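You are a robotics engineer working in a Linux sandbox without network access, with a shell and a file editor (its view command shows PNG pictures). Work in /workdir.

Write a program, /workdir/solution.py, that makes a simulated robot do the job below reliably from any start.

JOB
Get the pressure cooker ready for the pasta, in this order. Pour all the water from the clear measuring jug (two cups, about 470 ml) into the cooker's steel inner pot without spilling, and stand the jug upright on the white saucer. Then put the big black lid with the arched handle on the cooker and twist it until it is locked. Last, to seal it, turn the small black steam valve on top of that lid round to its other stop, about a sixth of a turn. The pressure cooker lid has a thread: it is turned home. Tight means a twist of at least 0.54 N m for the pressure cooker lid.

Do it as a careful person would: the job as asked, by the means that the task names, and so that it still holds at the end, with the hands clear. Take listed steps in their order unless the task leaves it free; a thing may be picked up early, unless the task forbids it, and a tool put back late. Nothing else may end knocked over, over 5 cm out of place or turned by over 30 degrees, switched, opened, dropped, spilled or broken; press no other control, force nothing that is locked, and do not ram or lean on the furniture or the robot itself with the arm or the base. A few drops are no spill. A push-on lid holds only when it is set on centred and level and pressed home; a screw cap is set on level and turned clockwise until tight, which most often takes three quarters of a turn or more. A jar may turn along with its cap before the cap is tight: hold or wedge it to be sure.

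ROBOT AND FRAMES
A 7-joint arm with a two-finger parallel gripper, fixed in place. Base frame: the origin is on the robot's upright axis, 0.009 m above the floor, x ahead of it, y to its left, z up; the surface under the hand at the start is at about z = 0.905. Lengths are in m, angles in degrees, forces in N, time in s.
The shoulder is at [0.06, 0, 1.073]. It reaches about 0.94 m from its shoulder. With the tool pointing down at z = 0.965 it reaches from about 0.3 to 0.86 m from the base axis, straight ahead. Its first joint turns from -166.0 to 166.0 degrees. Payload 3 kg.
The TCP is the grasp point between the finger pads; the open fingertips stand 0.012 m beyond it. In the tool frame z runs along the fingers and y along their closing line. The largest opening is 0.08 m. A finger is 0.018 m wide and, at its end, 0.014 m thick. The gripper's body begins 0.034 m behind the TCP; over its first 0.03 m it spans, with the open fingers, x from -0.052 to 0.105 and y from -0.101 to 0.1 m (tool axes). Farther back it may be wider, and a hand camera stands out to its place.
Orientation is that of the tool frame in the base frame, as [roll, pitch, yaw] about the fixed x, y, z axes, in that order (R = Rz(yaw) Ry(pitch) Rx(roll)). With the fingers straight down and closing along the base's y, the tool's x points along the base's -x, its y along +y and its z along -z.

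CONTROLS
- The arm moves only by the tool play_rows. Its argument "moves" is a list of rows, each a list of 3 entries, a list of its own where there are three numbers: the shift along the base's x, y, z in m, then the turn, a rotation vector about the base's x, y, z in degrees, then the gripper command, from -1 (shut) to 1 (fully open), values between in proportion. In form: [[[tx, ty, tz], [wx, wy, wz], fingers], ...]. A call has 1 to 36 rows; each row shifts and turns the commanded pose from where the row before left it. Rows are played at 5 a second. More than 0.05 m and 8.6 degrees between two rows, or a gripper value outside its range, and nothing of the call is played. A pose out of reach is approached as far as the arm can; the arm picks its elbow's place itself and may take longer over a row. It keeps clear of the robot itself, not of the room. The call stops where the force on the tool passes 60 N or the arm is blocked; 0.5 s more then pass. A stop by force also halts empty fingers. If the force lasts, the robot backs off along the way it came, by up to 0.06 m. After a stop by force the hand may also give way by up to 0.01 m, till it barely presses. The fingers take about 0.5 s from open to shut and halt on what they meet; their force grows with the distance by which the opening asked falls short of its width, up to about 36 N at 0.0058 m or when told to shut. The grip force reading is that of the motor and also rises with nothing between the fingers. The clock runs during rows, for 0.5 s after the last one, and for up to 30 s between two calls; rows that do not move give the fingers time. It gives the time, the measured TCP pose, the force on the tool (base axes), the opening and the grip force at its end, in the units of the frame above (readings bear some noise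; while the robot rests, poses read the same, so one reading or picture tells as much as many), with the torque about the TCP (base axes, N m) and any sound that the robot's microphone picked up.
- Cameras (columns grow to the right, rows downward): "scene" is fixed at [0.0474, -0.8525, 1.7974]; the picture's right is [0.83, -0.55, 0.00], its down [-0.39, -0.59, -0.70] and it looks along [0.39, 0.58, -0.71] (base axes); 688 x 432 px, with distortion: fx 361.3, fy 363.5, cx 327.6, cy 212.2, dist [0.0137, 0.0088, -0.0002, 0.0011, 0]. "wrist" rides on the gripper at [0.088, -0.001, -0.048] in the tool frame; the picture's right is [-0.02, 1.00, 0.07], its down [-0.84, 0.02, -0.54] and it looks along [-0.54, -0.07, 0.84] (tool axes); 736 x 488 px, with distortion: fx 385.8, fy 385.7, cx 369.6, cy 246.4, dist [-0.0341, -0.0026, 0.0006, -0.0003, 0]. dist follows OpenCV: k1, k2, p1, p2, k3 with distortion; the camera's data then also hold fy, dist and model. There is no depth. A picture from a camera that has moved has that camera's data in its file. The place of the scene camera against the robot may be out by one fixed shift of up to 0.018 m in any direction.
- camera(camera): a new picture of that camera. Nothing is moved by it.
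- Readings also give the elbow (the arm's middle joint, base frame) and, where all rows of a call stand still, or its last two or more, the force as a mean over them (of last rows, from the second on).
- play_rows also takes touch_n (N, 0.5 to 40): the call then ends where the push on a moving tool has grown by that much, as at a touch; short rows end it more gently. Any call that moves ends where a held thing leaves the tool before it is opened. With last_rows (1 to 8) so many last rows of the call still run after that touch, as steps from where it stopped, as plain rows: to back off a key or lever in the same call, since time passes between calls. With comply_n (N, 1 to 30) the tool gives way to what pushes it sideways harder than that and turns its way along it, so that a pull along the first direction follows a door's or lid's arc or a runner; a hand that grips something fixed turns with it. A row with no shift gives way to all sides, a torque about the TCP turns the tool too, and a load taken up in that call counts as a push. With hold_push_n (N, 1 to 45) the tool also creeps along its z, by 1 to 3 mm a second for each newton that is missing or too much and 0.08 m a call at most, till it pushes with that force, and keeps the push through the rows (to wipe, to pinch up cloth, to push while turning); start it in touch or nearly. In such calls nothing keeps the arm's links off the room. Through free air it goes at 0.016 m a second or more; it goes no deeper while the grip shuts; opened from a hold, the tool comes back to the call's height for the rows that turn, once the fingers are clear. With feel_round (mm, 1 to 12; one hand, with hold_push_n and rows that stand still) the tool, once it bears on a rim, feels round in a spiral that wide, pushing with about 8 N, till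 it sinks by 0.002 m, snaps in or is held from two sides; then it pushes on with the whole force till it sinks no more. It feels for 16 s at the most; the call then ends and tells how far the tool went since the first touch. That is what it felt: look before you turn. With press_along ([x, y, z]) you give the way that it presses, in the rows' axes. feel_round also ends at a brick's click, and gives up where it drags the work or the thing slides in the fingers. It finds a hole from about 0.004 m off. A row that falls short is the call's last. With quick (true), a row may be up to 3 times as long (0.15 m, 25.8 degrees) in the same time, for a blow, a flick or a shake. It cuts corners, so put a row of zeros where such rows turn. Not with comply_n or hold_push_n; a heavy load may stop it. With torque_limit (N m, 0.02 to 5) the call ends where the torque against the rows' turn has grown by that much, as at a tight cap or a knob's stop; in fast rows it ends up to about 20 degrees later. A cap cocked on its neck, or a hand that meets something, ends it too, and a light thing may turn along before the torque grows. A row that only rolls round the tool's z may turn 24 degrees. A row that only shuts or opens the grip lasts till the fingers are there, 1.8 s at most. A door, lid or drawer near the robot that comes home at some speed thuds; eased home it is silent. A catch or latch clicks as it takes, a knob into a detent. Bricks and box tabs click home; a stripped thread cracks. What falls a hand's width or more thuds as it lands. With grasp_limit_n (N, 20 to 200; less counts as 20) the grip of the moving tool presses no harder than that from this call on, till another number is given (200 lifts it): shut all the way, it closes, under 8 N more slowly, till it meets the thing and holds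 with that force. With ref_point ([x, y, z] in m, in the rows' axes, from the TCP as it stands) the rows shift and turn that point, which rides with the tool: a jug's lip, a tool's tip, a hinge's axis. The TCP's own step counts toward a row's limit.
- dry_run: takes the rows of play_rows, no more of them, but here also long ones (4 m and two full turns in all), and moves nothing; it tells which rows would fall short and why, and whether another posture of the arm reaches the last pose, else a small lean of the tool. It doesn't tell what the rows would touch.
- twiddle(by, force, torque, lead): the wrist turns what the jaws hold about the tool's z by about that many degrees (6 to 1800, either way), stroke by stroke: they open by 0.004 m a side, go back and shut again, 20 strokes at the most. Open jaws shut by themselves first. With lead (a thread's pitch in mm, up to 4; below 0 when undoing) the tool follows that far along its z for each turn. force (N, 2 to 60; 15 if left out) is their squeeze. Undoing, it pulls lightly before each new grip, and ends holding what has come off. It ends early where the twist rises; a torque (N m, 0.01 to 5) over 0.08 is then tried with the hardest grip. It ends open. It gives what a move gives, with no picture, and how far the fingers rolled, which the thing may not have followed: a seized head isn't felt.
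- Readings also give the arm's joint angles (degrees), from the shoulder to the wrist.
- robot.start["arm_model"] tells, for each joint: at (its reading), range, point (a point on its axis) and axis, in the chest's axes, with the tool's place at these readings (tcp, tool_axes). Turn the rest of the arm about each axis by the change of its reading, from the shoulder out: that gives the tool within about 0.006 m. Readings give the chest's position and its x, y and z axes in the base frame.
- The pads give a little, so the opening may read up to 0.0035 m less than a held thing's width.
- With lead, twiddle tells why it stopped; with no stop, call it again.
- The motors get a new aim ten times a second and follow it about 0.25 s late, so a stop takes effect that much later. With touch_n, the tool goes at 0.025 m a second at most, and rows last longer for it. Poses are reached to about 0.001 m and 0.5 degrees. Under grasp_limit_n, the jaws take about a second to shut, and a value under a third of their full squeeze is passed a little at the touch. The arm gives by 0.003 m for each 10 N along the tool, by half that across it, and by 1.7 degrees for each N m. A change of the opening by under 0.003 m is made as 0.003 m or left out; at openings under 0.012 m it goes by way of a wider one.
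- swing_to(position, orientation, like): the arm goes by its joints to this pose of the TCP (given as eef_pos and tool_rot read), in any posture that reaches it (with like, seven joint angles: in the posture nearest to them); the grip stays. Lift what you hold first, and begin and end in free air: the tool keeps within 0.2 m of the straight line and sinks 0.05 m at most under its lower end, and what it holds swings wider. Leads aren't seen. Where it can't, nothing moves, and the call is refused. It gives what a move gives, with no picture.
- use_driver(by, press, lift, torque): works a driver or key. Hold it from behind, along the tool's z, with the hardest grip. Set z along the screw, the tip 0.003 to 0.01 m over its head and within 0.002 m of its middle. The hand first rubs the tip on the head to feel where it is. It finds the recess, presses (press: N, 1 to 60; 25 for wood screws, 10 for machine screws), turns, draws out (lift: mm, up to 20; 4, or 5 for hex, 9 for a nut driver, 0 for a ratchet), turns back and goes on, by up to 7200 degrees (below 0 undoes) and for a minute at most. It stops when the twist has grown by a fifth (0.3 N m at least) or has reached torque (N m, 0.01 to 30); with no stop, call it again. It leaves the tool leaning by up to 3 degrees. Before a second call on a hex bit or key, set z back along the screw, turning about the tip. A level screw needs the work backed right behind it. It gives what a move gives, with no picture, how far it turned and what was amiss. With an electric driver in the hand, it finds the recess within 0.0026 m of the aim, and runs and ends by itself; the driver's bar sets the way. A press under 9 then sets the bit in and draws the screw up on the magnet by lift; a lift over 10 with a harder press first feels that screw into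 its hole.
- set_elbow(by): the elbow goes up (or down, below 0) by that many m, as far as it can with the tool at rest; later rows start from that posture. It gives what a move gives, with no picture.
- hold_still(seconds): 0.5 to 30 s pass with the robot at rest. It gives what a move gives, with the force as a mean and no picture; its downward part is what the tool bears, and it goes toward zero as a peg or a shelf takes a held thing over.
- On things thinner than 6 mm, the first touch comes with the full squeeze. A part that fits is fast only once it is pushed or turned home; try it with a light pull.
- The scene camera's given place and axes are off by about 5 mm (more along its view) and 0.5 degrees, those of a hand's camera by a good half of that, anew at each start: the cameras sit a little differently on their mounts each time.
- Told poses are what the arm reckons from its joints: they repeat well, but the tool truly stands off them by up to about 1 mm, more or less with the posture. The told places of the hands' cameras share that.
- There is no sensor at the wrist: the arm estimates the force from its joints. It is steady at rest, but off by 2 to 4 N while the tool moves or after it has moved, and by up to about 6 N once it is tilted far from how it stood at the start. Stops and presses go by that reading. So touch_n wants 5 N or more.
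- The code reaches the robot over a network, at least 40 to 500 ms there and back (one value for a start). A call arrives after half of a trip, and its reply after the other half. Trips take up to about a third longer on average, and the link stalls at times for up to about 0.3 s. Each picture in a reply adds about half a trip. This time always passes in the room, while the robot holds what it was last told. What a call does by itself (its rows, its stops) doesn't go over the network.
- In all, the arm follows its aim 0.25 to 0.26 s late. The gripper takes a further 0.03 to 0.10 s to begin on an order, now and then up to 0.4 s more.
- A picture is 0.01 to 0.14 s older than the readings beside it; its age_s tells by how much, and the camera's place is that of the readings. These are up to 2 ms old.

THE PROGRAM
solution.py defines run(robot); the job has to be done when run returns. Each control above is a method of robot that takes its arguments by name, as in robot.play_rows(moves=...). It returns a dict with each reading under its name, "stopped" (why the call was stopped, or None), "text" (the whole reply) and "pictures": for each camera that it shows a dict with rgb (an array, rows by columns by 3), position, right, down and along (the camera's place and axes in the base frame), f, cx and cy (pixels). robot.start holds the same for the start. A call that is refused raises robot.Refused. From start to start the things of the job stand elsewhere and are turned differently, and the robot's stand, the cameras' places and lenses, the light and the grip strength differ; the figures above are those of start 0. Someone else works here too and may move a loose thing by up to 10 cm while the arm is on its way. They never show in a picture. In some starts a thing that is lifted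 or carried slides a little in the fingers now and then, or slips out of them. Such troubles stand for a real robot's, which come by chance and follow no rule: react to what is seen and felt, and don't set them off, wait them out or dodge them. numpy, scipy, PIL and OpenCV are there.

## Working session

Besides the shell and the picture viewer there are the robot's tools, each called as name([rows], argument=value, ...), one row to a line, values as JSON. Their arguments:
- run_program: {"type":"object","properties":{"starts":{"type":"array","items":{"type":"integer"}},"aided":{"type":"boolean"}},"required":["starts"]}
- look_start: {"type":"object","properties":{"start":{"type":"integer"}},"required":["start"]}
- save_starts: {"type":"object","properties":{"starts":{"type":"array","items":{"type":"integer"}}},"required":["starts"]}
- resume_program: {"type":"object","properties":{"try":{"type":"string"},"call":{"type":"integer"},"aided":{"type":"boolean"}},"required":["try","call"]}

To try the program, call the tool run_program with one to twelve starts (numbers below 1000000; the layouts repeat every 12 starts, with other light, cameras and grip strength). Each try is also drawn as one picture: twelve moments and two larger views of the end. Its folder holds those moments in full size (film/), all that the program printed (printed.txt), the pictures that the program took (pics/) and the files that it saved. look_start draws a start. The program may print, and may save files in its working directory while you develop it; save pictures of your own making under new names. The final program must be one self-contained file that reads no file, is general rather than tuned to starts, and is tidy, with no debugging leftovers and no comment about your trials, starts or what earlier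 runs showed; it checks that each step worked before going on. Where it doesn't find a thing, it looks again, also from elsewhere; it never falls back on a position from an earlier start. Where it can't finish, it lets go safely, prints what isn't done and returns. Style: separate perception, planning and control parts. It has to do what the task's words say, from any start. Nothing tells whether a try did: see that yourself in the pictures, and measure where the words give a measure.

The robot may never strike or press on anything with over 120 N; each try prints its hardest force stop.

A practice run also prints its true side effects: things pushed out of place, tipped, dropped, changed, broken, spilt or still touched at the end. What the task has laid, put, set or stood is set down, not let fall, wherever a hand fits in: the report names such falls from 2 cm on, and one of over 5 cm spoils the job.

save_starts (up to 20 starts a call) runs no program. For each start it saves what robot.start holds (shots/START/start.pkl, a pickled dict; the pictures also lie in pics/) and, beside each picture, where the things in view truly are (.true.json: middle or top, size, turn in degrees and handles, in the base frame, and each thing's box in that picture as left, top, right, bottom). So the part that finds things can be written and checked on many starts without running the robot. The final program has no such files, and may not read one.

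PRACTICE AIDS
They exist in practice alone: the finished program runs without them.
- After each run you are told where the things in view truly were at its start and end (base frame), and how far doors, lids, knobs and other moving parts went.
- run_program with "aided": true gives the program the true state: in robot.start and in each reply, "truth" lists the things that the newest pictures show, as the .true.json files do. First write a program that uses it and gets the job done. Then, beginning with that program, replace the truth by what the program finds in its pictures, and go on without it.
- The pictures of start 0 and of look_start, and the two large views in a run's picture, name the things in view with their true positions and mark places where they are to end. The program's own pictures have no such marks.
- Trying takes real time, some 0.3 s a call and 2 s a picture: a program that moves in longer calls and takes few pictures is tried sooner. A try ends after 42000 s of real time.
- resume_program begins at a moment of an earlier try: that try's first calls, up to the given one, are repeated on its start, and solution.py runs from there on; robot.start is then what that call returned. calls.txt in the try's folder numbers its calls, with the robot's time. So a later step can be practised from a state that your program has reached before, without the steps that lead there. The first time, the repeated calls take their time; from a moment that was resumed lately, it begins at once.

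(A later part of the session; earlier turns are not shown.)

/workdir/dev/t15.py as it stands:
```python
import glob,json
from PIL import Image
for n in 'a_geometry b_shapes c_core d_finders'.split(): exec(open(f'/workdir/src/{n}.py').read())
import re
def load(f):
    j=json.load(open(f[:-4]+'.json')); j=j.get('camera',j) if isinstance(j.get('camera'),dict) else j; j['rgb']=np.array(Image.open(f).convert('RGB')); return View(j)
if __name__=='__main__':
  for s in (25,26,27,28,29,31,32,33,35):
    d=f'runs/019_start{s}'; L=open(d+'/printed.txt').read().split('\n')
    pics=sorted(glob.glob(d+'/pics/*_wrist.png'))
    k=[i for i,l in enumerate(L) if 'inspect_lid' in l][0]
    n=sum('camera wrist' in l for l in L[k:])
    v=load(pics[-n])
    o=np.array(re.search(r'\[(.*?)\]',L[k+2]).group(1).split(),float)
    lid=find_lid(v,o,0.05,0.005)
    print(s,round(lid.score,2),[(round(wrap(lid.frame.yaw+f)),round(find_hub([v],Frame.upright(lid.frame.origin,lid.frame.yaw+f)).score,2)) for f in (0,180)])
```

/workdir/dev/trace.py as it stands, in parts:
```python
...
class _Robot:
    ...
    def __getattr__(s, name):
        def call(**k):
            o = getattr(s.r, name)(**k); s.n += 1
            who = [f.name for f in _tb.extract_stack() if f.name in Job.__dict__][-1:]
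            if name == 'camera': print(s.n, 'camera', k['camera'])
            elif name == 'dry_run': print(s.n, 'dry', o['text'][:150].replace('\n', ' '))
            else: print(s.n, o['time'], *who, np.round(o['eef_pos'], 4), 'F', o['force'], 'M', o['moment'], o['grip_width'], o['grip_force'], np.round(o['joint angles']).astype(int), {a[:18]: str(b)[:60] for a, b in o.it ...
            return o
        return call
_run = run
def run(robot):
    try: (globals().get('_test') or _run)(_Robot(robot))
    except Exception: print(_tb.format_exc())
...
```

run_program(starts=[37,38,39,40,41,42,43,44,45,46,47,48])

```text
start 37: the program ran to its end; ended at 363 s after 142 calls; force stops 1, the hardest at 60 N; side effects: none; picture: runs/024_start37/film.png
truly, at the start (base frame, m): measuring jug middle [0.366, -0.062, 0.982], turned 87.0 degrees; inner pot middle [0.486, 0.288, 1.065], turned -39.0 degrees; saucer middle [0.433, -0.239, 0.92], turned -170.0 degrees; pressure cooker middle [0.483, 0.285, 1.025], turned -39.0 degrees; steam valve middle [0.878, 0.098, 0.98], turned to 0.0 degrees (shut 0.0, open 60.0); minus key middle [0.381, 0.221, 1.075], slid to -0.0 (shut 0.0, open 0.002); plus key middle [0.442, 0.171, 1.075], slid to -0.0 (shut 0.0, open 0.002); pressure key middle [0.384, 0.215, 1.04], slid to -0.0 (shut 0.0, open 0.002); saute key middle [0.407, 0.191, 1.04], slid to -0.0 (shut 0.0, open 0.002)
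truly, at the end (base frame, m): measuring jug middle [0.421, -0.221, 0.994], turned 127.0 degrees; saucer middle [0.433, -0.238, 0.92], turned -170.0 degrees; pressure cooker middle [0.484, 0.29, 1.025], turned -42.0 degrees; steam valve middle [0.468, 0.222, 1.202], turned to 60.0 degrees (shut 0.0, open 60.0); pressure cooker lid middle [0.487, 0.293, 1.185], turned -141.0 degrees; minus key middle [0.379, 0.231, 1.075], slid to -0.0 (shut 0.0, open 0.002); plus key middle [0.438, 0.178, 1.075], slid to -0.0 (shut 0.0, open 0.002); saute key middle [0.404, 0.2, 1.04], slid to -0.0 (shut 0.0, open 0.002); pressure key middle [0.382, 0.225, 1.04], slid to -0.0 (shut 0.0, open 0.002); warm key middle [0.432, 0.181, 1.04], slid to -0.0 (shut 0.0, open 0.002); stop key middle [0.39, 0.214, 1.014], slid to -0.0 (shut 0.0, open 0.002); start key middle [0.42, 0.188, 1.014], slid to -0.0 (shut 0.0, open 0.002)
truly, parts that move: steam valve turns from 0 (shut) to 60 (open) degrees: 0 at the start, 0 to 60 on the way, 60 at the end; minus key slides from 0 (shut) to 2 (open) mm: -0 at the start, -0 to -0 on the way, -0 at the end; plus key slides from 0 (shut) to 2 (open) mm: -0 at the start, -0 to -0 on the way, -0 at the end; pressure key slides from 0 (shut) to 2 (open) mm: -0 at the start, -0 to -0 on the way, -0 at the end; saute key slides from 0 (shut) to 2 (open) mm: -0 at the start, -0 to -0 on the way, -0 at the end; warm key slides from 0 (shut) to 2 (open) mm: -0 at the start, -0 to -0 on the way, -0 at the end; stop key slides from 0 (shut) to 2 (open) mm: -0 at the start, -0 to -0 on the way, -0 at the end; start key slides from 0 (shut) to 2 (open) mm: -0 at the start, -0 to -0 on the way, -0 at the end
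Done: find the cooker.
Done: find the saucer.
Done: pour the water into the pot.
Done: stand the jug on the saucer.
Setback: the lid doesn't sit in its seat.
Done: put the lid on.
Done: twist the lid tight.
Done: turn the steam valve.
Done: take the hand away.

start 38: the program ran to its end; ended at 246 s after 104 calls; force stops 0; side effects: none; picture: runs/024_start38/film.png
truly, at the start (base frame, m): measuring jug middle [0.465, -0.117, 0.984], turned 136.0 degrees; inner pot middle [0.546, 0.185, 1.067], turned -45.0 degrees; saucer middle [0.315, -0.339, 0.921], turned -179.0 degrees; pressure cooker middle [0.543, 0.182, 1.026], turned -45.0 degrees; steam valve middle [0.916, -0.045, 0.982], turned to 0.0 degrees (shut 0.0, open 60.0); plus key middle [0.491, 0.073, 1.076], slid to -0.0 (shut 0.0, open 0.002); minus key middle [0.434, 0.128, 1.076], slid to -0.0 (shut 0.0, open 0.002); warm key middle [0.485, 0.076, 1.042], slid to -0.0 (shut 0.0, open 0.002); saute key middle [0.458, 0.096, 1.042], slid to -0.0 (shut 0.0, open 0.002); pressure key middle [0.437, 0.122, 1.042], slid to -0.0 (shut 0.0, open 0.002); start key middle [0.473, 0.083, 1.016], slid to -0.0 (shut 0.0, open 0.002); stop key middle [0.445, 0.111, 1.016], slid to -0.0 (shut 0.0, open 0.002); open pasta box front flap middle [0.573, -0.359, 1.119], turned to 125.0 degrees (shut 0.0, open 185.0)
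truly, at the end (base frame, m): measuring jug middle [0.31, -0.32, 0.995], turned 107.0 degrees; saucer middle [0.315, -0.339, 0.921], turned -179.0 degrees; pressure cooker middle [0.543, 0.182, 1.026], turned -45.0 degrees; steam valve middle [0.515, 0.119, 1.203], turned to 60.0 degrees (shut 0.0, open 60.0); pressure cooker lid middle [0.546, 0.185, 1.187], turned -151.0 degrees; minus key middle [0.434, 0.129, 1.076], slid to -0.0 (shut 0.0, open 0.002); plus key middle [0.49, 0.073, 1.076], slid to -0.0 (shut 0.0, open 0.002); pressure key middle [0.437, 0.123, 1.042], slid to -0.0 (shut 0.0, open 0.002); saute key middle [0.458, 0.096, 1.042], slid to -0.0 (shut 0.0, open 0.002); warm key middle [0.485, 0.076, 1.042], slid to -0.0 (shut 0.0, open 0.002); stop key middle [0.445, 0.111, 1.016], slid to -0.0 (shut 0.0, open 0.002); start key middle [0.473, 0.084, 1.016], slid to -0.0 (shut 0.0, open 0.002)
truly, parts that move: steam valve turns from 0 (shut) to 60 (open) degrees: 0 at the start, 0 to 60 on the way, 60 at the end; plus key slides from 0 (shut) to 2 (open) mm: -0 at the start, -0 to -0 on the way, -0 at the end; minus key slides from 0 (shut) to 2 (open) mm: -0 at the start, -0 to -0 on the way, -0 at the end; warm key slides from 0 (shut) to 2 (open) mm: -0 at the start, -0 to -0 on the way, -0 at the end; saute key slides from 0 (shut) to 2 (open) mm: -0 at the start, -0 to -0 on the way, -0 at the end; pressure key slides from 0 (shut) to 2 (open) mm: -0 at the start, -0 to -0 on the way, -0 at the end; start key slides from 0 (shut) to 2 (open) mm: -0 at the start, -0 to -0 on the way, -0 at the end; stop key slides from 0 (shut) to 2 (open) mm: -0 at the start, -0 to -0 on the way, -0 at the end
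Done: find the cooker.
Done: find the saucer.
Done: pour the water into the pot.
Done: stand the jug on the saucer.
Done: put the lid on.
Done: twist the lid tight.
Done: turn the steam valve.
Done: take the hand away.

start 39: the program ran to its end; ended at 210 s after 104 calls; force stops 0; side effects: none; picture: runs/024_start39/film.png
truly, at the start (base frame, m): measuring jug middle [0.357, -0.176, 0.984], turned -21.0 degrees; inner pot middle [0.504, 0.168, 1.066], turned -47.0 degrees; saucer middle [0.347, -0.347, 0.921], turned -92.0 degrees; pressure cooker middle [0.501, 0.166, 1.026], turned -47.0 degrees; steam valve middle [0.866, -0.075, 0.981], turned to 0.0 degrees (shut 0.0, open 60.0); minus key middle [0.391, 0.117, 1.076], slid to -0.0 (shut 0.0, open 0.002); plus key middle [0.445, 0.059, 1.076], slid to -0.0 (shut 0.0, open 0.002); pressure key middle [0.394, 0.111, 1.042], slid to -0.0 (shut 0.0, open 0.002)
truly, at the end (base frame, m): measuring jug middle [0.347, -0.326, 0.995], turned 94.0 degrees; saucer middle [0.348, -0.347, 0.921], turned -93.0 degrees; pressure cooker middle [0.501, 0.166, 1.026], turned -47.0 degrees; steam valve middle [0.474, 0.102, 1.203], turned to 60.0 degrees (shut 0.0, open 60.0); pressure cooker lid middle [0.504, 0.168, 1.187], turned -150.0 degrees; minus key middle [0.391, 0.117, 1.076], slid to -0.0 (shut 0.0, open 0.002); plus key middle [0.445, 0.059, 1.076], slid to -0.0 (shut 0.0, open 0.002); pressure key middle [0.394, 0.111, 1.042], slid to -0.0 (shut 0.0, open 0.002); saute key middle [0.413, 0.083, 1.042], slid to -0.0 (shut 0.0, open 0.002); warm key middle [0.439, 0.062, 1.042], slid to -0.0 (shut 0.0, open 0.002); stop key middle [0.401, 0.099, 1.016], slid to -0.0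 (shut 0.0, open 0.002); start key middle [0.428, 0.07, 1.016], slid to -0.0 (shut 0.0, open 0.002)
truly, parts that move: steam valve turns from 0 (shut) to 60 (open) degrees: 0 at the start, 0 to 60 on the way, 60 at the end; minus key slides from 0 (shut) to 2 (open) mm: -0 at the start, -0 to -0 on the way, -0 at the end; plus key slides from 0 (shut) to 2 (open) mm: -0 at the start, -0 to -0 on the way, -0 at the end; pressure key slides from 0 (shut) to 2 (open) mm: -0 at the start, -0 to -0 on the way, -0 at the end; saute key slides from 0 (shut) to 2 (open) mm: -0 at the start, -0 to -0 on the way, -0 at the end; warm key slides from 0 (shut) to 2 (open) mm: -0 at the start, -0 to -0 on the way, -0 at the end; stop key slides from 0 (shut) to 2 (open) mm: -0 at the start, -0 to -0 on the way, -0 at the end; start key slides from 0 (shut) to 2 (open) mm: -0 at the start, -0 to -0 on the way, -0 at the end
Done: find the cooker.
Done: find the saucer.
Done: pour the water into the pot.
Done: stand the jug on the saucer.
Done: put the lid on.
Done: twist the lid tight.
Done: turn the steam valve.
Done: take the hand away.

start 40: the program ran to its end; ended at 250 s after 128 calls; force stops 0; side effects: none; picture: runs/024_start40/film.png
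truly, at the start (base frame, m): measuring jug middle [0.404, -0.112, 0.992], turned -41.0 degrees; inner pot middle [0.507, 0.203, 1.075], turned -40.0 degrees; saucer middle [0.433, -0.302, 0.93], turned -88.0 degrees; pressure cooker middle [0.504, 0.2, 1.035], turned -40.0 degrees; steam valve middle [0.894, 0.002, 0.99], turned to 0.0 degrees (shut 0.0, open 60.0); minus key middle [0.4, 0.138, 1.085], slid to -0.0 (shut 0.0, open 0.002); plus key middle [0.46, 0.087, 1.085], slid to -0.0 (shut 0.0, open 0.002); pressure key middle [0.403, 0.133, 1.05], slid to -0.0 (shut 0.0, open 0.002); saute key middle [0.426, 0.108, 1.05], slid to -0.0 (shut 0.0, open 0.002); warm key middle [0.454, 0.089, 1.05], slid to -0.0 (shut 0.0, open 0.002)
truly, at the end (base frame, m): measuring jug middle [0.382, -0.079, 0.992], turned 122.0 degrees; inner pot middle [0.507, 0.203, 1.075], turned -40.0 degrees; saucer middle [0.433, -0.302, 0.93], turned -88.0 degrees; pressure cooker middle [0.504, 0.2, 1.035], turned -40.0 degrees; steam valve middle [0.894, 0.002, 0.99], turned to 0.0 degrees (shut 0.0, open 60.0); minus key middle [0.4, 0.138, 1.085], slid to -0.0 (shut 0.0, open 0.002); kettle plug middle [0.326, 0.633, 1.179], turned 5.0 degrees; pressure key middle [0.403, 0.133, 1.05], slid to -0.0 (shut 0.0, open 0.002); plus key middle [0.46, 0.087, 1.085], slid to -0.0 (shut 0.0, open 0.002); saute key middle [0.426, 0.108, 1.05], slid to -0.0 (shut 0.0, open 0.002)
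truly, parts that move: steam valve turns from 0 (shut) to 60 (open) degrees: 0 at the start, 0 to 0 on the way, 0 at the end; minus key slides from 0 (shut) to 2 (open) mm: -0 at the start, -0 to -0 on the way, -0 at the end; plus key slides from 0 (shut) to 2 (open) mm: -0 at the start, -0 to -0 on the way, -0 at the end; pressure key slides from 0 (shut) to 2 (open) mm: -0 at the start, -0 to -0 on the way, -0 at the end; saute key slides from 0 (shut) to 2 (open) mm: -0 at the start, -0 to -0 on the way, -0 at the end; warm key slides from 0 (shut) to 2 (open) mm: -0 at the start, -0 to -0 on the way, -0 at the end; stop key slides from 0 (shut) to 2 (open) mm: -0 at the start, -0 to -0 on the way, -0 at the end; start key slides from 0 (shut) to 2 (open) mm: -0 at the start, -0 to -0 on the way, -0 at the end
Done: find the cooker.
Done: find the saucer.
Setback: the jug doesn't look empty.
Setback: the jug wasn't found.
Setback: the jug wasn't found.
Setback: the jug wasn't found.
Setback: the jug wasn't found.
Setback: the jug wasn't found.
Gave up: the jug wasn't found. Not done: pour the water into the pot; stand the jug on the saucer; put the lid on; twist the lid tight; turn the steam valve; take the hand away.

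start 41: the program ran to its end; ended at 228 s after 105 calls; force stops 0; side effects: none; picture: runs/024_start41/film.png
truly, at the start (base frame, m): measuring jug middle [0.31, -0.22, 0.981], turned -170.0 degrees; inner pot middle [0.515, 0.109, 1.064], turned -44.0 degrees; saucer middle [0.387, -0.414, 0.919], turned -89.0 degrees; pressure cooker middle [0.512, 0.106, 1.024], turned -44.0 degrees; steam valve middle [0.889, -0.114, 0.979], turned to 0.0 degrees (shut 0.0, open 60.0); minus key middle [0.404, 0.051, 1.074], slid to -0.0 (shut 0.0, open 0.002); plus key middle [0.462, -0.004, 1.074], slid to -0.0 (shut 0.0, open 0.002); pressure key middle [0.408, 0.045, 1.039], slid to -0.0 (shut 0.0, open 0.002); saute key middle [0.429, 0.019, 1.039], slid to -0.0 (shut 0.0, open 0.002); warm key middle [0.456, -0.001, 1.039], slid to -0.0 (shut 0.0, open 0.002); stop key middle [0.415, 0.033, 1.013], slid to -0.0 (shut 0.0, open 0.002)
truly, at the end (base frame, m): measuring jug middle [0.381, -0.396, 0.993], turned 109.0 degrees; saucer middle [0.387, -0.415, 0.919], turned -88.0 degrees; pressure cooker middle [0.512, 0.106, 1.024], turned -44.0 degrees; steam valve middle [0.476, 0.047, 1.201], turned to 60.0 degrees (shut 0.0, open 60.0); pressure cooker lid middle [0.515, 0.109, 1.184], turned -157.0 degrees; minus key middle [0.404, 0.051, 1.074], slid to -0.0 (shut 0.0, open 0.002); plus key middle [0.461, -0.004, 1.074], slid to -0.0 (shut 0.0, open 0.002); pressure key middle [0.407, 0.045, 1.039], slid to -0.0 (shut 0.0, open 0.002); saute key middle [0.428, 0.019, 1.039], slid to -0.0 (shut 0.0, open 0.002); warm key middle [0.456, -0.001, 1.039], slid to -0.0 (shut 0.0, open 0.002); stop key middle [0.415, 0.034, 1.013],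 slid to -0.0 (shut 0.0, open 0.002); start key middle [0.444, 0.007, 1.013], slid to -0.0 (shut 0.0, open 0.002)
truly, parts that move: steam valve turns from 0 (shut) to 60 (open) degrees: 0 at the start, 0 to 60 on the way, 60 at the end; minus key slides from 0 (shut) to 2 (open) mm: -0 at the start, -0 to -0 on the way, -0 at the end; plus key slides from 0 (shut) to 2 (open) mm: -0 at the start, -0 to -0 on the way, -0 at the end; pressure key slides from 0 (shut) to 2 (open) mm: -0 at the start, -0 to -0 on the way, -0 at the end; saute key slides from 0 (shut) to 2 (open) mm: -0 at the start, -0 to -0 on the way, -0 at the end; warm key slides from 0 (shut) to 2 (open) mm: -0 at the start, -0 to -0 on the way, -0 at the end; stop key slides from 0 (shut) to 2 (open) mm: -0 at the start, -0 to -0 on the way, -0 at the end; start key slides from 0 (shut) to 2 (open) mm: -0 at the start, -0 to -0 on the way, -0 at the end
Done: find the cooker.
Done: find the saucer.
Done: pour the water into the pot.
Done: stand the jug on the saucer.
Done: put the lid on.
Done: twist the lid tight.
Done: turn the steam valve.
Done: take the hand away.

start 42: the program ran to its end; ended at 211 s after 104 calls; force stops 0; side effects: none; picture: runs/024_start42/film.png
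truly, at the start (base frame, m): measuring jug middle [0.428, -0.131, 0.983], turned 159.0 degrees; inner pot middle [0.522, 0.154, 1.065], turned -48.0 degrees; saucer middle [0.388, -0.312, 0.92], turned 96.0 degrees; pressure cooker middle [0.519, 0.152, 1.025], turned -48.0 degrees; steam valve middle [0.88, -0.094, 0.98], turned to 0.0 degrees (shut 0.0, open 60.0); open pasta box front flap middle [0.506, -0.374, 1.117], turned to 125.0 degrees (shut 0.0, open 185.0); open pasta box back flap middle [0.567, -0.408, 1.117], turned to 115.0 degrees (shut 0.0, open 185.0); plus key middle [0.461, 0.045, 1.075], slid to -0.0 (shut 0.0, open 0.002); warm key middle [0.456, 0.049, 1.041], slid to -0.0 (shut 0.0, open 0.002); minus key middle [0.408, 0.104, 1.075], slid to -0.0 (shut 0.0, open 0.002); saute key middle [0.43, 0.07, 1.041], slid to -0.0 (shut 0.0, open 0.002); start key middle [0.444, 0.057, 1.015], slid to -0.0 (shut 0.0, open 0.002); pressure key middle [0.411, 0.098, 1.041], slid to -0.0 (shut 0.0, open 0.002)
truly, at the end (base frame, m): measuring jug middle [0.379, -0.294, 0.994], turned 117.0 degrees; saucer middle [0.388, -0.312, 0.92], turned 96.0 degrees; pressure cooker middle [0.519, 0.152, 1.025], turned -48.0 degrees; steam valve middle [0.488, 0.09, 1.202], turned to 60.0 degrees (shut 0.0, open 60.0); pressure cooker lid middle [0.522, 0.155, 1.186], turned -153.0 degrees; minus key middle [0.407, 0.106, 1.075], slid to -0.0 (shut 0.0, open 0.002); plus key middle [0.46, 0.046, 1.075], slid to -0.0 (shut 0.0, open 0.002); pressure key middle [0.41, 0.1, 1.041], slid to -0.0 (shut 0.0, open 0.002); saute key middle [0.428, 0.072, 1.041], slid to -0.0 (shut 0.0, open 0.002); warm key middle [0.454, 0.05, 1.041], slid to -0.0 (shut 0.0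, open 0.002); stop key middle [0.417, 0.087, 1.015], slid to -0.0 (shut 0.0, open 0.002); start key middle [0.443, 0.058, 1.015], slid to -0.0 (shut 0.0, open 0.002)
truly, parts that move: steam valve turns from 0 (shut) to 60 (open) degrees: 0 at the start, 0 to 60 on the way, 60 at the end; open pasta box front flap turns from 0 (shut) to 185 (open) degrees: 125 at the start, 125 to 125 on the way, 125 at the end; open pasta box back flap turns from 0 (shut) to 185 (open) degrees: 115 at the start, 115 to 115 on the way, 115 at the end; plus key slides from 0 (shut) to 2 (open) mm: -0 at the start, -0 to -0 on the way, -0 at the end; warm key slides from 0 (shut) to 2 (open) mm: -0 at the start, -0 to -0 on the way, -0 at the end; minus key slides from 0 (shut) to 2 (open) mm: -0 at the start, -0 to -0 on the way, -0 at the end; saute key slides from 0 (shut) to 2 (open) mm: -0 at the start, -0 to -0 on the way, -0 at the end; start key slides from 0 (shut) to 2 (open) mm: -0 at the start, -0 to -0 on the way, -0 at the end
Done: find the cooker.
Done: find the saucer.
Done: pour the water into the pot.
Done: stand the jug on the saucer.
Done: put the lid on.
Done: twist the lid tight.
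Done: turn the steam valve.
Done: take the hand away.

start 43: the program ran to its end; ended at 211 s after 104 calls; force stops 0; side effects: none; picture: runs/024_start43/film.png
truly, at the start (base frame, m): measuring jug middle [0.451, -0.15, 0.99], turned -5.0 degrees; inner pot middle [0.518, 0.167, 1.073], turned -46.0 degrees; saucer middle [0.366, -0.332, 0.927], turned -176.0 degrees; pressure cooker middle [0.515, 0.164, 1.033], turned -46.0 degrees; steam valve middle [0.881, -0.074, 0.988], turned to 0.0 degrees (shut 0.0, open 60.0); minus key middle [0.405, 0.114, 1.082], slid to -0.0 (shut 0.0, open 0.002); pressure key middle [0.408, 0.108, 1.048], slid to -0.0 (shut 0.0, open 0.002); kettle plug middle [0.384, 0.614, 1.176], turned -1.0 degrees; plus key middle [0.459, 0.057, 1.082], slid to -0.0 (shut 0.0, open 0.002); saute key middle [0.428, 0.081, 1.048], slid to -0.0 (shut 0.0, open 0.002); stop key middle [0.415, 0.096, 1.022], slid to -0.0 (shut 0.0, open 0.002); warm key middle [0.454, 0.06, 1.048], slid to -0.0 (shut 0.0, open 0.002); kettle lid middle [0.567, 0.52, 1.132], turned to -0.0 degrees (shut 0.0, open 82.0); start key middle [0.442, 0.068, 1.022], slid to -0.0 (shut 0.0, open 0.002)
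truly, at the end (base frame, m): measuring jug middle [0.358, -0.313, 1.002], turned 113.0 degrees; saucer middle [0.366, -0.332, 0.927], turned -176.0 degrees; pressure cooker middle [0.515, 0.164, 1.033], turned -46.0 degrees; steam valve middle [0.487, 0.101, 1.209], turned to 60.0 degrees (shut 0.0, open 60.0); pressure cooker lid middle [0.518, 0.167, 1.193], turned -151.0 degrees; minus key middle [0.405, 0.114, 1.082], slid to -0.0 (shut 0.0, open 0.002); plus key middle [0.459, 0.057, 1.082], slid to -0.0 (shut 0.0, open 0.002); pressure key middle [0.408, 0.108, 1.048], slid to -0.0 (shut 0.0, open 0.002); saute key middle [0.428, 0.081, 1.048], slid to -0.0 (shut 0.0, open 0.002); warm key middle [0.454, 0.06, 1.048], slid to -0.0 (shut 0.0, open 0.002); stop key middle [0.415, 0.096, 1.022], slid to -0.0 (shut 0.0, open 0.002); start key middle [0.442, 0.068, 1.022], slid to -0.0 (shut 0.0, open 0.002)
truly, parts that move: steam valve turns from 0 (shut) to 60 (open) degrees: 0 at the start, 0 to 60 on the way, 60 at the end; minus key slides from 0 (shut) to 2 (open) mm: -0 at the start, -0 to -0 on the way, -0 at the end; pressure key slides from 0 (shut) to 2 (open) mm: -0 at the start, -0 to -0 on the way, -0 at the end; plus key slides from 0 (shut) to 2 (open) mm: -0 at the start, -0 to -0 on the way, -0 at the end; saute key slides from 0 (shut) to 2 (open) mm: -0 at the start, -0 to -0 on the way, -0 at the end; stop key slides from 0 (shut) to 2 (open) mm: -0 at the start, -0 to -0 on the way, -0 at the end; warm key slides from 0 (shut) to 2 (open) mm: -0 at the start, -0 to -0 on the way, -0 at the end; kettle lid turns from 0 (shut) to 82 (open) degrees: -0 at the start, -0 to -0 on the way, -0 at the end
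Done: find the cooker.
Done: find the saucer.
Done: pour the water into the pot.
Done: stand the jug on the saucer.
Done: put the lid on.
Done: twist the lid tight.
Done: turn the steam valve.
Done: take the hand away.

start 44: the program ran to its end; ended at 300 s after 150 calls; force stops 0; side effects: none; picture: runs/024_start44/film.png
truly, at the start (base frame, m): measuring jug middle [0.251, -0.33, 0.994], turned -104.0 degrees; inner pot middle [0.554, -0.211, 1.077], turned -92.0 degrees; saucer middle [0.019, -0.397, 0.931], turned 43.0 degrees; pressure cooker middle [0.55, -0.211, 1.037], turned -92.0 degrees; steam valve middle [0.64, -0.638, 0.992], turned to 0.0 degrees (shut 0.0, open 60.0); open pasta box front flap middle [0.151, -0.599, 1.129], turned to 125.0 degrees (shut 0.0, open 185.0)
truly, at the end (base frame, m): measuring jug middle [0.028, -0.379, 1.005], turned 64.0 degrees; saucer middle [0.02, -0.397, 0.931], turned 41.0 degrees; pressure cooker middle [0.566, -0.214, 1.037], turned -99.0 degrees; steam valve middle [0.504, -0.233, 1.213], turned to 0.0 degrees (shut 0.0, open 60.0); pressure cooker lid middle [0.569, -0.215, 1.197], turned 159.0 degrees; minus key middle [0.459, -0.157, 1.086], slid to -0.0 (shut 0.0, open 0.002); plus key middle [0.446, -0.236, 1.086], slid to -0.0 (shut 0.0, open 0.002); saute key middle [0.446, -0.196, 1.052], slid to -0.0 (shut 0.0, open 0.002); pressure key middle [0.456, -0.163, 1.052], slid to -0.0 (shut 0.0, open 0.002); warm key middle [0.445, -0.229, 1.052], slid to -0.0 (shut 0.0, open 0.002); stop key middle [0.451, -0.176, 1.026], slid to -0.0 (shut 0.0, open 0.002); start key middle [0.445, -0.215, 1.026], slid to -0.0 (shut 0.0, open 0.002)
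truly, parts that move: steam valve turns from 0 (shut) to 60 (open) degrees: 0 at the start, 0 to 0 on the way, 0 at the end; open pasta box front flap turns from 0 (shut) to 185 (open) degrees: 125 at the start, 125 to 125 on the way, 125 at the end; minus key slides from 0 (shut) to 2 (open) mm: -0 at the start, -0 to -0 on the way, -0 at the end; plus key slides from 0 (shut) to 2 (open) mm: -0 at the start, -0 to -0 on the way, -0 at the end; pressure key slides from 0 (shut) to 2 (open) mm: -0 at the start, -0 to -0 on the way, -0 at the end; saute key slides from 0 (shut) to 2 (open) mm: -0 at the start, -0 to -0 on the way, -0 at the end; warm key slides from 0 (shut) to 2 (open) mm: -0 at the start, -0 to -0 on the way, -0 at the end; stop key slides from 0 (shut) to 2 (open) mm: -0 at the start, -0 to -0 on the way, -0 at the end
Done: find the cooker.
Done: find the saucer.
Done: pour the water into the pot.
Done: stand the jug on the saucer.
Setback: the hand met something on its way to the lid's handle.
Done: put the lid on.
Done: twist the lid tight.
Setback: the valve isn't to be seen.
Setback: the valve isn't to be seen.
Setback: the valve isn't to be seen.
Setback: the valve isn't to be seen.
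Setback: the valve isn't to be seen.
Setback: the valve isn't to be seen.
Gave up: the valve isn't to be seen. Not done: turn the steam valve; take the hand away.

start 45: the program ran to its end; ended at 209 s after 104 calls; force stops 0; side effects: none; picture: runs/024_start45/film.png
truly, at the start (base frame, m): measuring jug middle [0.436, -0.094, 0.989], turned 3.0 degrees; inner pot middle [0.53, 0.191, 1.071], turned -48.0 degrees; saucer middle [0.322, -0.292, 0.926], turned 161.0 degrees; pressure cooker middle [0.527, 0.189, 1.031], turned -48.0 degrees; steam valve middle [0.887, -0.059, 0.986], turned to 0.0 degrees (shut 0.0, open 60.0); plus key middle [0.469, 0.083, 1.081], slid to -0.0 (shut 0.0, open 0.002); minus key middle [0.415, 0.141, 1.081], slid to -0.0 (shut 0.0, open 0.002); warm key middle [0.463, 0.086, 1.047], slid to -0.0 (shut 0.0, open 0.002); saute key middle [0.437, 0.108, 1.047], slid to -0.0 (shut 0.0, open 0.002); open pasta box front flap middle [0.556, -0.339, 1.123], turned to 125.0 degrees (shut 0.0, open 185.0); pressure key middle [0.418, 0.135, 1.047], slid to -0.0 (shut 0.0, open 0.002); start key middle [0.451, 0.094, 1.021], slid to -0.0 (shut 0.0, open 0.002)
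truly, at the end (base frame, m): measuring jug middle [0.314, -0.273, 1.0], turned 112.0 degrees; saucer middle [0.322, -0.292, 0.926], turned 161.0 degrees; pressure cooker middle [0.527, 0.189, 1.031], turned -48.0 degrees; steam valve middle [0.501, 0.124, 1.208], turned to 60.0 degrees (shut 0.0, open 60.0); pressure cooker lid middle [0.53, 0.191, 1.192], turned -149.0 degrees; minus key middle [0.415, 0.142, 1.081], slid to -0.0 (shut 0.0, open 0.002); plus key middle [0.468, 0.083, 1.081], slid to -0.0 (shut 0.0, open 0.002); pressure key middle [0.418, 0.136, 1.047], slid to -0.0 (shut 0.0, open 0.002); saute key middle [0.437, 0.108, 1.047], slid to -0.0 (shut 0.0, open 0.002); warm key middle [0.463, 0.086, 1.047], slid to -0.0 (shut 0.0, open 0.002); stop key middle [0.425, 0.124, 1.021], slid to -0.0 (shut 0.0, open 0.002); start key middle [0.451, 0.095, 1.021], slid to -0.0 (shut 0.0, open 0.002)
truly, parts that move: steam valve turns from 0 (shut) to 60 (open) degrees: 0 at the start, 0 to 60 on the way, 60 at the end; plus key slides from 0 (shut) to 2 (open) mm: -0 at the start, -0 to -0 on the way, -0 at the end; minus key slides from 0 (shut) to 2 (open) mm: -0 at the start, -0 to -0 on the way, -0 at the end; warm key slides from 0 (shut) to 2 (open) mm: -0 at the start, -0 to -0 on the way, -0 at the end; saute key slides from 0 (shut) to 2 (open) mm: -0 at the start, -0 to -0 on the way, -0 at the end; open pasta box front flap turns from 0 (shut) to 185 (open) degrees: 125 at the start, 125 to 125 on the way, 125 at the end; pressure key slides from 0 (shut) to 2 (open) mm: -0 at the start, -0 to -0 on the way, -0 at the end; start key slides from 0 (shut) to 2 (open) mm: -0 at the start, -0 to -0 on the way, -0 at the end
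Done: find the cooker.
Done: find the saucer.
Done: pour the water into the pot.
Done: stand the jug on the saucer.
Done: put the lid on.
Done: twist the lid tight.
Done: turn the steam valve.
Done: take the hand away.

start 46: the program ran to its end; ended at 228 s after 103 calls; force stops 0; side effects: none; picture: runs/024_start46/film.png
truly, at the start (base frame, m): measuring jug middle [0.202, -0.344, 0.997], turned 67.0 degrees; inner pot middle [0.519, -0.2, 1.079], turned -87.0 degrees; saucer middle [0.065, -0.489, 0.934], turned -132.0 degrees; pressure cooker middle [0.516, -0.2, 1.039], turned -87.0 degrees; steam valve middle [0.635, -0.62, 0.994], turned to 0.0 degrees (shut 0.0, open 60.0); open pasta box front flap middle [0.187, -0.589, 1.131], turned to 125.0 degrees (shut 0.0, open 185.0)
truly, at the end (base frame, m): measuring jug middle [0.072, -0.471, 1.008], turned 71.0 degrees; saucer middle [0.065, -0.49, 0.934], turned -133.0 degrees; pressure cooker middle [0.515, -0.2, 1.039], turned -88.0 degrees; steam valve middle [0.451, -0.226, 1.216], turned to 60.0 degrees (shut 0.0, open 60.0); pressure cooker lid middle [0.519, -0.2, 1.199], turned 165.0 degrees; minus key middle [0.399, -0.166, 1.089], slid to -0.0 (shut 0.0, open 0.002); plus key middle [0.403, -0.245, 1.089], slid to -0.0 (shut 0.0, open 0.002); pressure key middle [0.398, -0.172, 1.054], slid to -0.0 (shut 0.0, open 0.002); saute key middle [0.395, -0.205, 1.054], slid to -0.0 (shut 0.0, open 0.002); warm key middle [0.401, -0.239, 1.054], slid to -0.0 (shut 0.0, open 0.002); stop key middle [0.395, -0.186, 1.028], slid to -0.0 (shut 0.0, open 0.002); start key middle [0.397, -0.225, 1.028], slid to -0.0 (shut 0.0, open 0.002)
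truly, parts that move: steam valve turns from 0 (shut) to 60 (open) degrees: 0 at the start, 0 to 60 on the way, 60 at the end; open pasta box front flap turns from 0 (shut) to 185 (open) degrees: 125 at the start, 125 to 125 on the way, 125 at the end; minus key slides from 0 (shut) to 2 (open) mm: -0 at the start, -0 to -0 on the way, -0 at the end; pressure key slides from 0 (shut) to 2 (open) mm: -0 at the start, -0 to -0 on the way, -0 at the end; plus key slides from 0 (shut) to 2 (open) mm: -0 at the start, -0 to -0 on the way, -0 at the end; saute key slides from 0 (shut) to 2 (open) mm: -0 at the start, -0 to -0 on the way, -0 at the end; stop key slides from 0 (shut) to 2 (open) mm: -0 at the start, -0 to -0 on the way, -0 at the end; warm key slides from 0 (shut) to 2 (open) mm: -0 at the start, -0 to -0 on the way, -0 at the end
Done: find the cooker.
Done: find the saucer.
Done: pour the water into the pot.
Done: stand the jug on the saucer.
Done: put the lid on.
Done: twist the lid tight.
Done: turn the steam valve.
Done: take the hand away.

start 47: the program ran to its end; ended at 295 s after 130 calls; force stops 0; side effects: none; picture: runs/024_start47/film.png
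truly, at the start (base frame, m): measuring jug middle [0.18, -0.374, 0.984], turned 152.0 degrees; inner pot middle [0.534, -0.246, 1.067], turned -88.0 degrees; saucer middle [0.077, -0.532, 0.922], turned -133.0 degrees; pressure cooker middle [0.53, -0.246, 1.027], turned -88.0 degrees; steam valve middle [0.647, -0.667, 0.982], turned to 0.0 degrees (shut 0.0, open 60.0); minus key middle [0.414, -0.211, 1.077], slid to -0.0 (shut 0.0, open 0.002); pressure key middle [0.413, -0.217, 1.042], slid to -0.0 (shut 0.0, open 0.002)
truly, at the end (base frame, m): measuring jug middle [0.083, -0.512, 0.995], turned 72.0 degrees; saucer middle [0.077, -0.532, 0.922], turned -133.0 degrees; pressure cooker middle [0.532, -0.243, 1.027], turned -118.0 degrees; steam valve middle [0.464, -0.229, 1.203], turned to 60.0 degrees (shut 0.0, open 60.0); pressure cooker lid middle [0.535, -0.245, 1.187], turned 132.0 degrees; plus key middle [0.412, -0.225, 1.077], slid to -0.0 (shut 0.0, open 0.002); minus key middle [0.449, -0.155, 1.077], slid to -0.0 (shut 0.0, open 0.002); saute key middle [0.425, -0.187, 1.042], slid to -0.0 (shut 0.0, open 0.002); warm key middle [0.413, -0.219, 1.042], slid to -0.0 (shut 0.0, open 0.002); pressure key middle [0.444, -0.159, 1.042], slid to -0.0 (shut 0.0, open 0.002); start key middle [0.417, -0.205, 1.016], slid to -0.0 (shut 0.0, open 0.002); stop key middle [0.435, -0.17, 1.016], slid to -0.0 (shut 0.0, open 0.002)
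truly, parts that move: steam valve turns from 0 (shut) to 60 (open) degrees: 0 at the start, 0 to 60 on the way, 60 at the end; minus key slides from 0 (shut) to 2 (open) mm: -0 at the start, -0 to -0 on the way, -0 at the end; pressure key slides from 0 (shut) to 2 (open) mm: -0 at the start, -0 to -0 on the way, -0 at the end; plus key slides from 0 (shut) to 2 (open) mm: -0 at the start, -0 to -0 on the way, -0 at the end; saute key slides from 0 (shut) to 2 (open) mm: -0 at the start, -0 to -0 on the way, -0 at the end; warm key slides from 0 (shut) to 2 (open) mm: -0 at the start, -0 to -0 on the way, -0 at the end; stop key slides from 0 (shut) to 2 (open) mm: -0 at the start, -0 to -0 on the way, -0 at the end; start key slides from 0 (shut) to 2 (open) mm: -0 at the start, -0 to -0 on the way, -0 at the end
Done: find the cooker.
Done: find the saucer.
Done: pour the water into the pot.
Done: stand the jug on the saucer.
Done: put the lid on.
Setback: the lid doesn't get tight.
Setback: the lid doesn't get tight.
Setback: the lid doesn't get tight.
Done: twist the lid tight.
Done: turn the steam valve.
Done: take the hand away.

start 48: the program ran to its end; ended at 225 s after 115 calls; force stops 0; side effects: none; picture: runs/024_start48/film.png
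truly, at the start (base frame, m): measuring jug middle [0.216, -0.258, 0.977], turned 92.0 degrees; inner pot middle [0.59, -0.153, 1.06], turned -83.0 degrees; saucer middle [0.157, -0.474, 0.915], turned -128.0 degrees; pressure cooker middle [0.586, -0.153, 1.02], turned -83.0 degrees; steam valve middle [0.736, -0.564, 0.975], turned to 0.0 degrees (shut 0.0, open 60.0); plus key middle [0.477, -0.206, 1.07], slid to -0.0 (shut 0.0, open 0.002); minus key middle [0.467, -0.127, 1.07], slid to -0.0 (shut 0.0, open 0.002); saute key middle [0.466, -0.167, 1.035], slid to -0.0 (shut 0.0, open 0.002); warm key middle [0.474, -0.2, 1.035], slid to -0.0 (shut 0.0, open 0.002); pressure key middle [0.466, -0.134, 1.035], slid to -0.0 (shut 0.0, open 0.002); start key middle [0.469, -0.186, 1.009], slid to -0.0 (shut 0.0, open 0.002); stop key middle [0.465, -0.148, 1.009], slid to -0.0 (shut 0.0, open 0.002)
truly, at the end (base frame, m): measuring jug middle [0.161, -0.454, 0.988], turned 81.0 degrees; saucer middle [0.157, -0.474, 0.915], turned -128.0 degrees; pressure cooker middle [0.586, -0.153, 1.02], turned -83.0 degrees; steam valve middle [0.526, -0.188, 1.196], turned to 60.0 degrees (shut 0.0, open 60.0); pressure cooker lid middle [0.59, -0.153, 1.18], turned 173.0 degrees; minus key middle [0.468, -0.127, 1.07], slid to -0.0 (shut 0.0, open 0.002); plus key middle [0.477, -0.206, 1.07], slid to -0.0 (shut 0.0, open 0.002); pressure key middle [0.467, -0.133, 1.035], slid to -0.0 (shut 0.0, open 0.002); saute key middle [0.466, -0.167, 1.035], slid to -0.0 (shut 0.0, open 0.002); warm key middle [0.474, -0.2, 1.035], slid to -0.0 (shut 0.0, open 0.002); stop key middle [0.465, -0.147, 1.009], slid to -0.0 (shut 0.0, open 0.002); start key middle [0.47, -0.186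, 1.009], slid to -0.0 (shut 0.0, open 0.002)
truly, parts that move: steam valve turns from 0 (shut) to 60 (open) degrees: 0 at the start, 0 to 60 on the way, 60 at the end; plus key slides from 0 (shut) to 2 (open) mm: -0 at the start, -0 to -0 on the way, -0 at the end; minus key slides from 0 (shut) to 2 (open) mm: -0 at the start, -0 to -0 on the way, -0 at the end; saute key slides from 0 (shut) to 2 (open) mm: -0 at the start, -0 to -0 on the way, -0 at the end; warm key slides from 0 (shut) to 2 (open) mm: -0 at the start, -0 to -0 on the way, -0 at the end; pressure key slides from 0 (shut) to 2 (open) mm: -0 at the start, -0 to -0 on the way, -0 at the end; start key slides from 0 (shut) to 2 (open) mm: -0 at the start, -0 to -0 on the way, -0 at the end; stop key slides from 0 (shut) to 2 (open) mm: -0 at the start, -0 to -0 on the way, -0 at the end
Setback: the views of the cooker don't agree.
Done: find the cooker.
Done: find the saucer.
Done: pour the water into the pot.
Done: stand the jug on the saucer.
Done: put the lid on.
Done: twist the lid tight.
Done: turn the steam valve.
Done: take the hand away.
```

```bash
cd /workdir && ls runs/024_start37 runs/024_start37/pics | head -80; cut -c1-260 runs/024_start37/calls.txt | sed -n 75,145p; cat dev/t17.py
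```

```text
runs/024_start37:
calls.txt
film
film.png
pics
printed.txt
solution.py

runs/024_start37/pics:
000_scene.json
000_scene.png
000_wrist.json
000_wrist.png
003_wrist.json
003_wrist.png
006_wrist.json
006_wrist.png
008_wrist.json
008_wrist.png
011_wrist.json
011_wrist.png
015_wrist.json
015_wrist.png
018_wrist.json
018_wrist.png
019_scene.json
019_scene.png
021_wrist.json
021_wrist.png
024_wrist.json
024_wrist.png
026_wrist.json
026_wrist.png
031_wrist.json
031_wrist.png
035_wrist.json
035_wrist.png
040_wrist.json
040_wrist.png
043_wrist.json
043_wrist.png
044_scene.json
044_scene.png
047_scene.json
047_scene.png
048_wrist.json
048_wrist.png
056_wrist.json
056_wrist.png
061_wrist.json
061_wrist.png
064_wrist.json
064_wrist.png
066_wrist.json
066_wrist.png
074_wrist.json
074_wrist.png
078_wrist.json
078_wrist.png
080_wrist.json
080_wrist.png
084_wrist.json
084_wrist.png
086_wrist.json
086_wrist.png
092_wrist.json
092_wrist.png
105_wrist.json
105_wrist.png
119_wrist.json
119_wrist.png
132_wrist.json
132_wrist.png
148_wrist.json
148_wrist.png
161_wrist.json
161_wrist.png
168_wrist.json
168_wrist.png
174_wrist.json
75 175.3 s play_rows
76 181.1 s play_rows
77 198.3 s play_rows
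78 200.6 s play_rows
79 202.3 s play_rows
80 204.2 s play_rows
81 204.8 s camera
82 207.1 s play_rows
83 210.2 s play_rows
84 212.2 s play_rows
85 215.2 s play_rows
86 216.9 s play_rows
87 222.2 s play_rows
88 231.2 s play_rows
89 233.5 s play_rows
90 235.2 s play_rows
91 237.1 s play_rows
92 237.4 s camera
93 239.7 s play_rows
94 242.5 s play_rows
95 244.0 s play_rows
96 246.3 s play_rows
97 247.9 s play_rows
98 253.5 s play_rows
99 259.9 s play_rows
100 261.4 s play_rows
101 263.1 s play_rows
102 265.1 s play_rows
103 265.5 s camera
104 267.6 s play_rows
105 270.5 s play_rows
106 272.0 s play_rows
107 274.3 s play_rows
108 276.0 s play_rows
109 281.4 s play_rows
110 290.7 s play_rows
111 292.1 s play_rows
112 293.8 s play_rows
113 295.1 s play_rows
114 296.9 s play_rows
115 298.1 s set_elbow
116 299.8 s play_rows
117 300.1 s camera
118 301.9 s set_elbow
119 303.7 s play_rows
120 306.5 s play_rows
121 307.8 s play_rows
122 315.0 s play_rows
123 317.6 s play_rows
124 319.1 s play_rows
125 321.0 s play_rows
126 322.2 s set_elbow
127 326.0 s play_rows
128 326.4 s camera
129 328.4 s play_rows
130 331.3 s play_rows
131 338.8 s play_rows
132 340.7 s play_rows
133 343.8 s play_rows
134 344.1 s camera
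135 347.3 s play_rows
136 350.3 s play_rows
137 354.0 s play_rows
138 356.1 s play_rows
139 359.4 s play_rows
140 359.7 s camera
141 361.2 s set_elbow
142 363.1 s play_rows
__name__='x'; exec(open('/workdir/dev/t15.py').read())
np.set_printoptions(precision=3,suppress=True,linewidth=200)
def pics_of(d):
    """(label of the previous move, file, following lines) for each camera call"""
    L=open(d+'/printed.txt').read().split('\n'); out=[]
    files={c:sorted(glob.glob(d+f'/pics/*_{c}.png')) for c in ('wrist','scene')}
    for c in files:
        idx=[i for i,l in enumerate(L) if l.endswith('camera '+c)]
        for i,f in zip(idx,files[c][len(files[c])-len(idx):]):
            j=i-1
            while not re.match(r'\d+ [\d.]+ ',L[j]): j-=1
            out.append((i,L[j].split()[2],c,f,L[i+1:i+8]))
    return sorted(out)
def mount_of(d): return np.array(re.search(r'; \[(.*?)\]',[l for l in open(d+'/printed.txt') if 'calibrate' in l][0]).group(1).split(),float)
def vec(l): return np.array(re.search(r'\[(.*?)\]',l).group(1).split(),float)
def lidset():
    for d in sorted(glob.glob('runs/017_*')+glob.glob('runs/019_*')+glob.glob('runs/02[13]_*')+glob.glob('runs/02[4-9]_*')):
        t=[l for l in open(d+'/printed.txt') if 'orient_lid' in l]
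        if not t or 'calibrate' not in open(d+'/printed.txt').read(): continue
        true=Frame.upright(vec(t[0]),float(t[0].split('yaw')[1]))
        for _,lab,c,f,nx in [p for p in pics_of(d) if p[1]=='measure_lid' and p[2]=='wrist'][-4:]:
            v=load(f); v.remount(mount_of(d)); yield d,f,v,true
```

View /workdir/runs/024_start37/film.png

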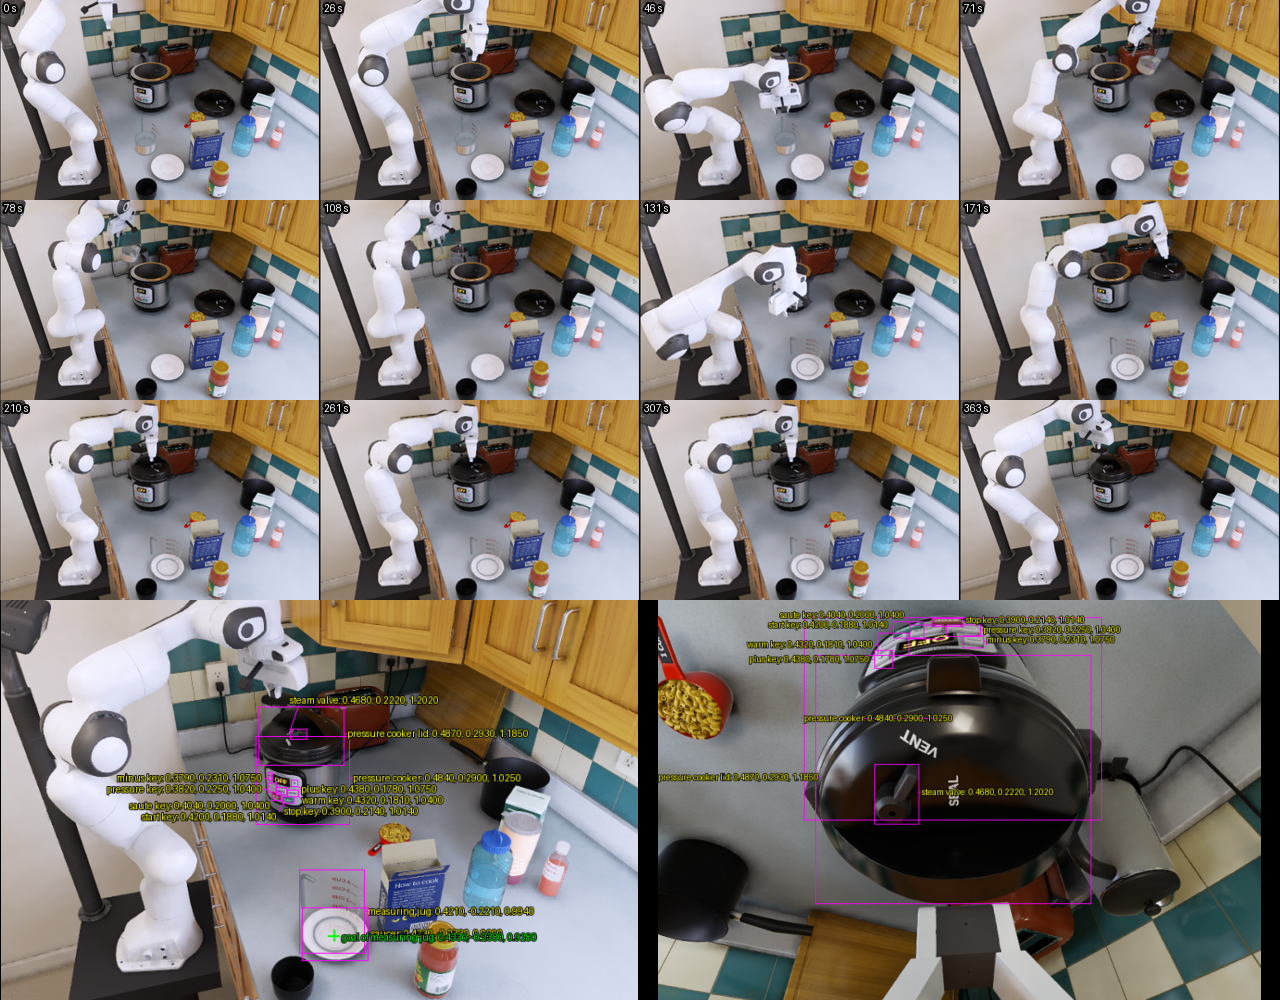

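```bash
cd /workdir && python3 - <<'E'
p='dev/trace.py'; s=open(p).read()
s=s.replace("""            if name == 'camera': print(s.n, 'camera', k['camera'])
""","""            if name == 'camera':
                print(s.n, 'camera', k['camera'])
                tr = o.get('truth') or []
                if isinstance(tr, dict): tr = [dict(v, name=n) if isinstance(v, dict) else v for n, v in tr.items()]
                for t in tr:
                    for u in (t if isinstance(t, list) else [t]):
                        if str(u.get('name', u.get('thing'))) in ('pressure cooker lid', 'inner pot', 'pressure cooker', 'measuring jug'): print('      TRUE', {a: b for a, b in u.items() if a not in ('box', 'handles')})
""")
open(p,'w').write(s)
E
ls shots | head; python3 -c "
import json,glob
f=sorted(glob.glob('shots/*/pics/*wrist*.true.json')+glob.glob('shots/*/*wrist*.true.json'))[0]; print(f); print(open(f).read()[:900])"; grep -rn "truth" dev/*.py | head -5; cat dev/t15.py | head -40
```

```text
0
1
10
11
12
13
14
15
16
17
shots/0/pics/000_wrist.true.json
{"time_s": 0.0, "things": [{"name": "measuring jug", "centre": [0.216, -0.258, 0.977], "size": [0.162, 0.12, 0.145], "yaw": 92.0, "tilt": 0, "foot_top_z": [0.905, 1.05], "handles": [[0.214, -0.185, 0.98]], "box": [442, -12, 636, 108]}, {"name": "inner pot", "centre": [0.59, -0.153, 1.06], "size": [0.212, 0.212, 0.154], "yaw": -83.0, "tilt": 0, "foot_top_z": [0.983, 1.137], "box": [498, 334, 696, 452]}, {"name": "saucer", "centre": [0.157, -0.474, 0.915], "size": [0.15, 0.148, 0.02], "yaw": -128.0, "tilt": 0, "foot_top_z": [0.905, 0.925], "box": [257, -13, 386, 45]}, {"name": "pressure cooker", "centre": [0.586, -0.153, 1.02], "size": [0.28, 0.241, 0.23], "yaw": -83.0, "tilt": 0, "foot_top_z": [0.905, 1.135], "handles": [[0.574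, -0.021, 1.116], [0.605, -0.284, 1.116]], "box": [468, 226, 722, 454]}, {"name": "steam valve", "centre": [0.736, -0.563, 0.975], "handles": [[0.727, -0.547, 0.977
dev/aided.py:25:def truth(o): return {x['name']:x for x in o['truth']}
dev/aided.py:28:        s.r=robot; s.h=180; s.take(robot.start); s.g=1.; s.k=0; s.T=truth(robot.start)
dev/aided.py:34:        if hasattr(s,'T'): s.T.update(truth(o))
dev/aided.py:55:        o=dict(s.r.camera(camera=cam)); s.T.update(truth(o)); o['reading']={k:v for k,v in s.o.items() if k not in('pictures','truth')}; o['T']=dict(s.T)
dev/e1.py:3:    T=truth(robot.start); print(T.keys())
import glob,json
from PIL import Image
for n in 'a_geometry b_shapes c_core d_finders'.split(): exec(open(f'/workdir/src/{n}.py').read())
import re
def load(f):
    j=json.load(open(f[:-4]+'.json')); j=j.get('camera',j) if isinstance(j.get('camera'),dict) else j; j['rgb']=np.array(Image.open(f).convert('RGB')); return View(j)
if __name__=='__main__':
  for s in (25,26,27,28,29,31,32,33,35):
    d=f'runs/019_start{s}'; L=open(d+'/printed.txt').read().split('\n')
    pics=sorted(glob.glob(d+'/pics/*_wrist.png'))
    k=[i for i,l in enumerate(L) if 'inspect_lid' in l][0]
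    n=sum('camera wrist' in l for l in L[k:])
    v=load(pics[-n])
    o=np.array(re.search(r'\[(.*?)\]',L[k+2]).group(1).split(),float)
    lid=find_lid(v,o,0.05,0.005)
    print(s,round(lid.score,2),[(round(wrap(lid.frame.yaw+f)),round(find_hub([v],Frame.upright(lid.frame.origin,lid.frame.yaw+f)).score,2)) for f in (0,180)])
```

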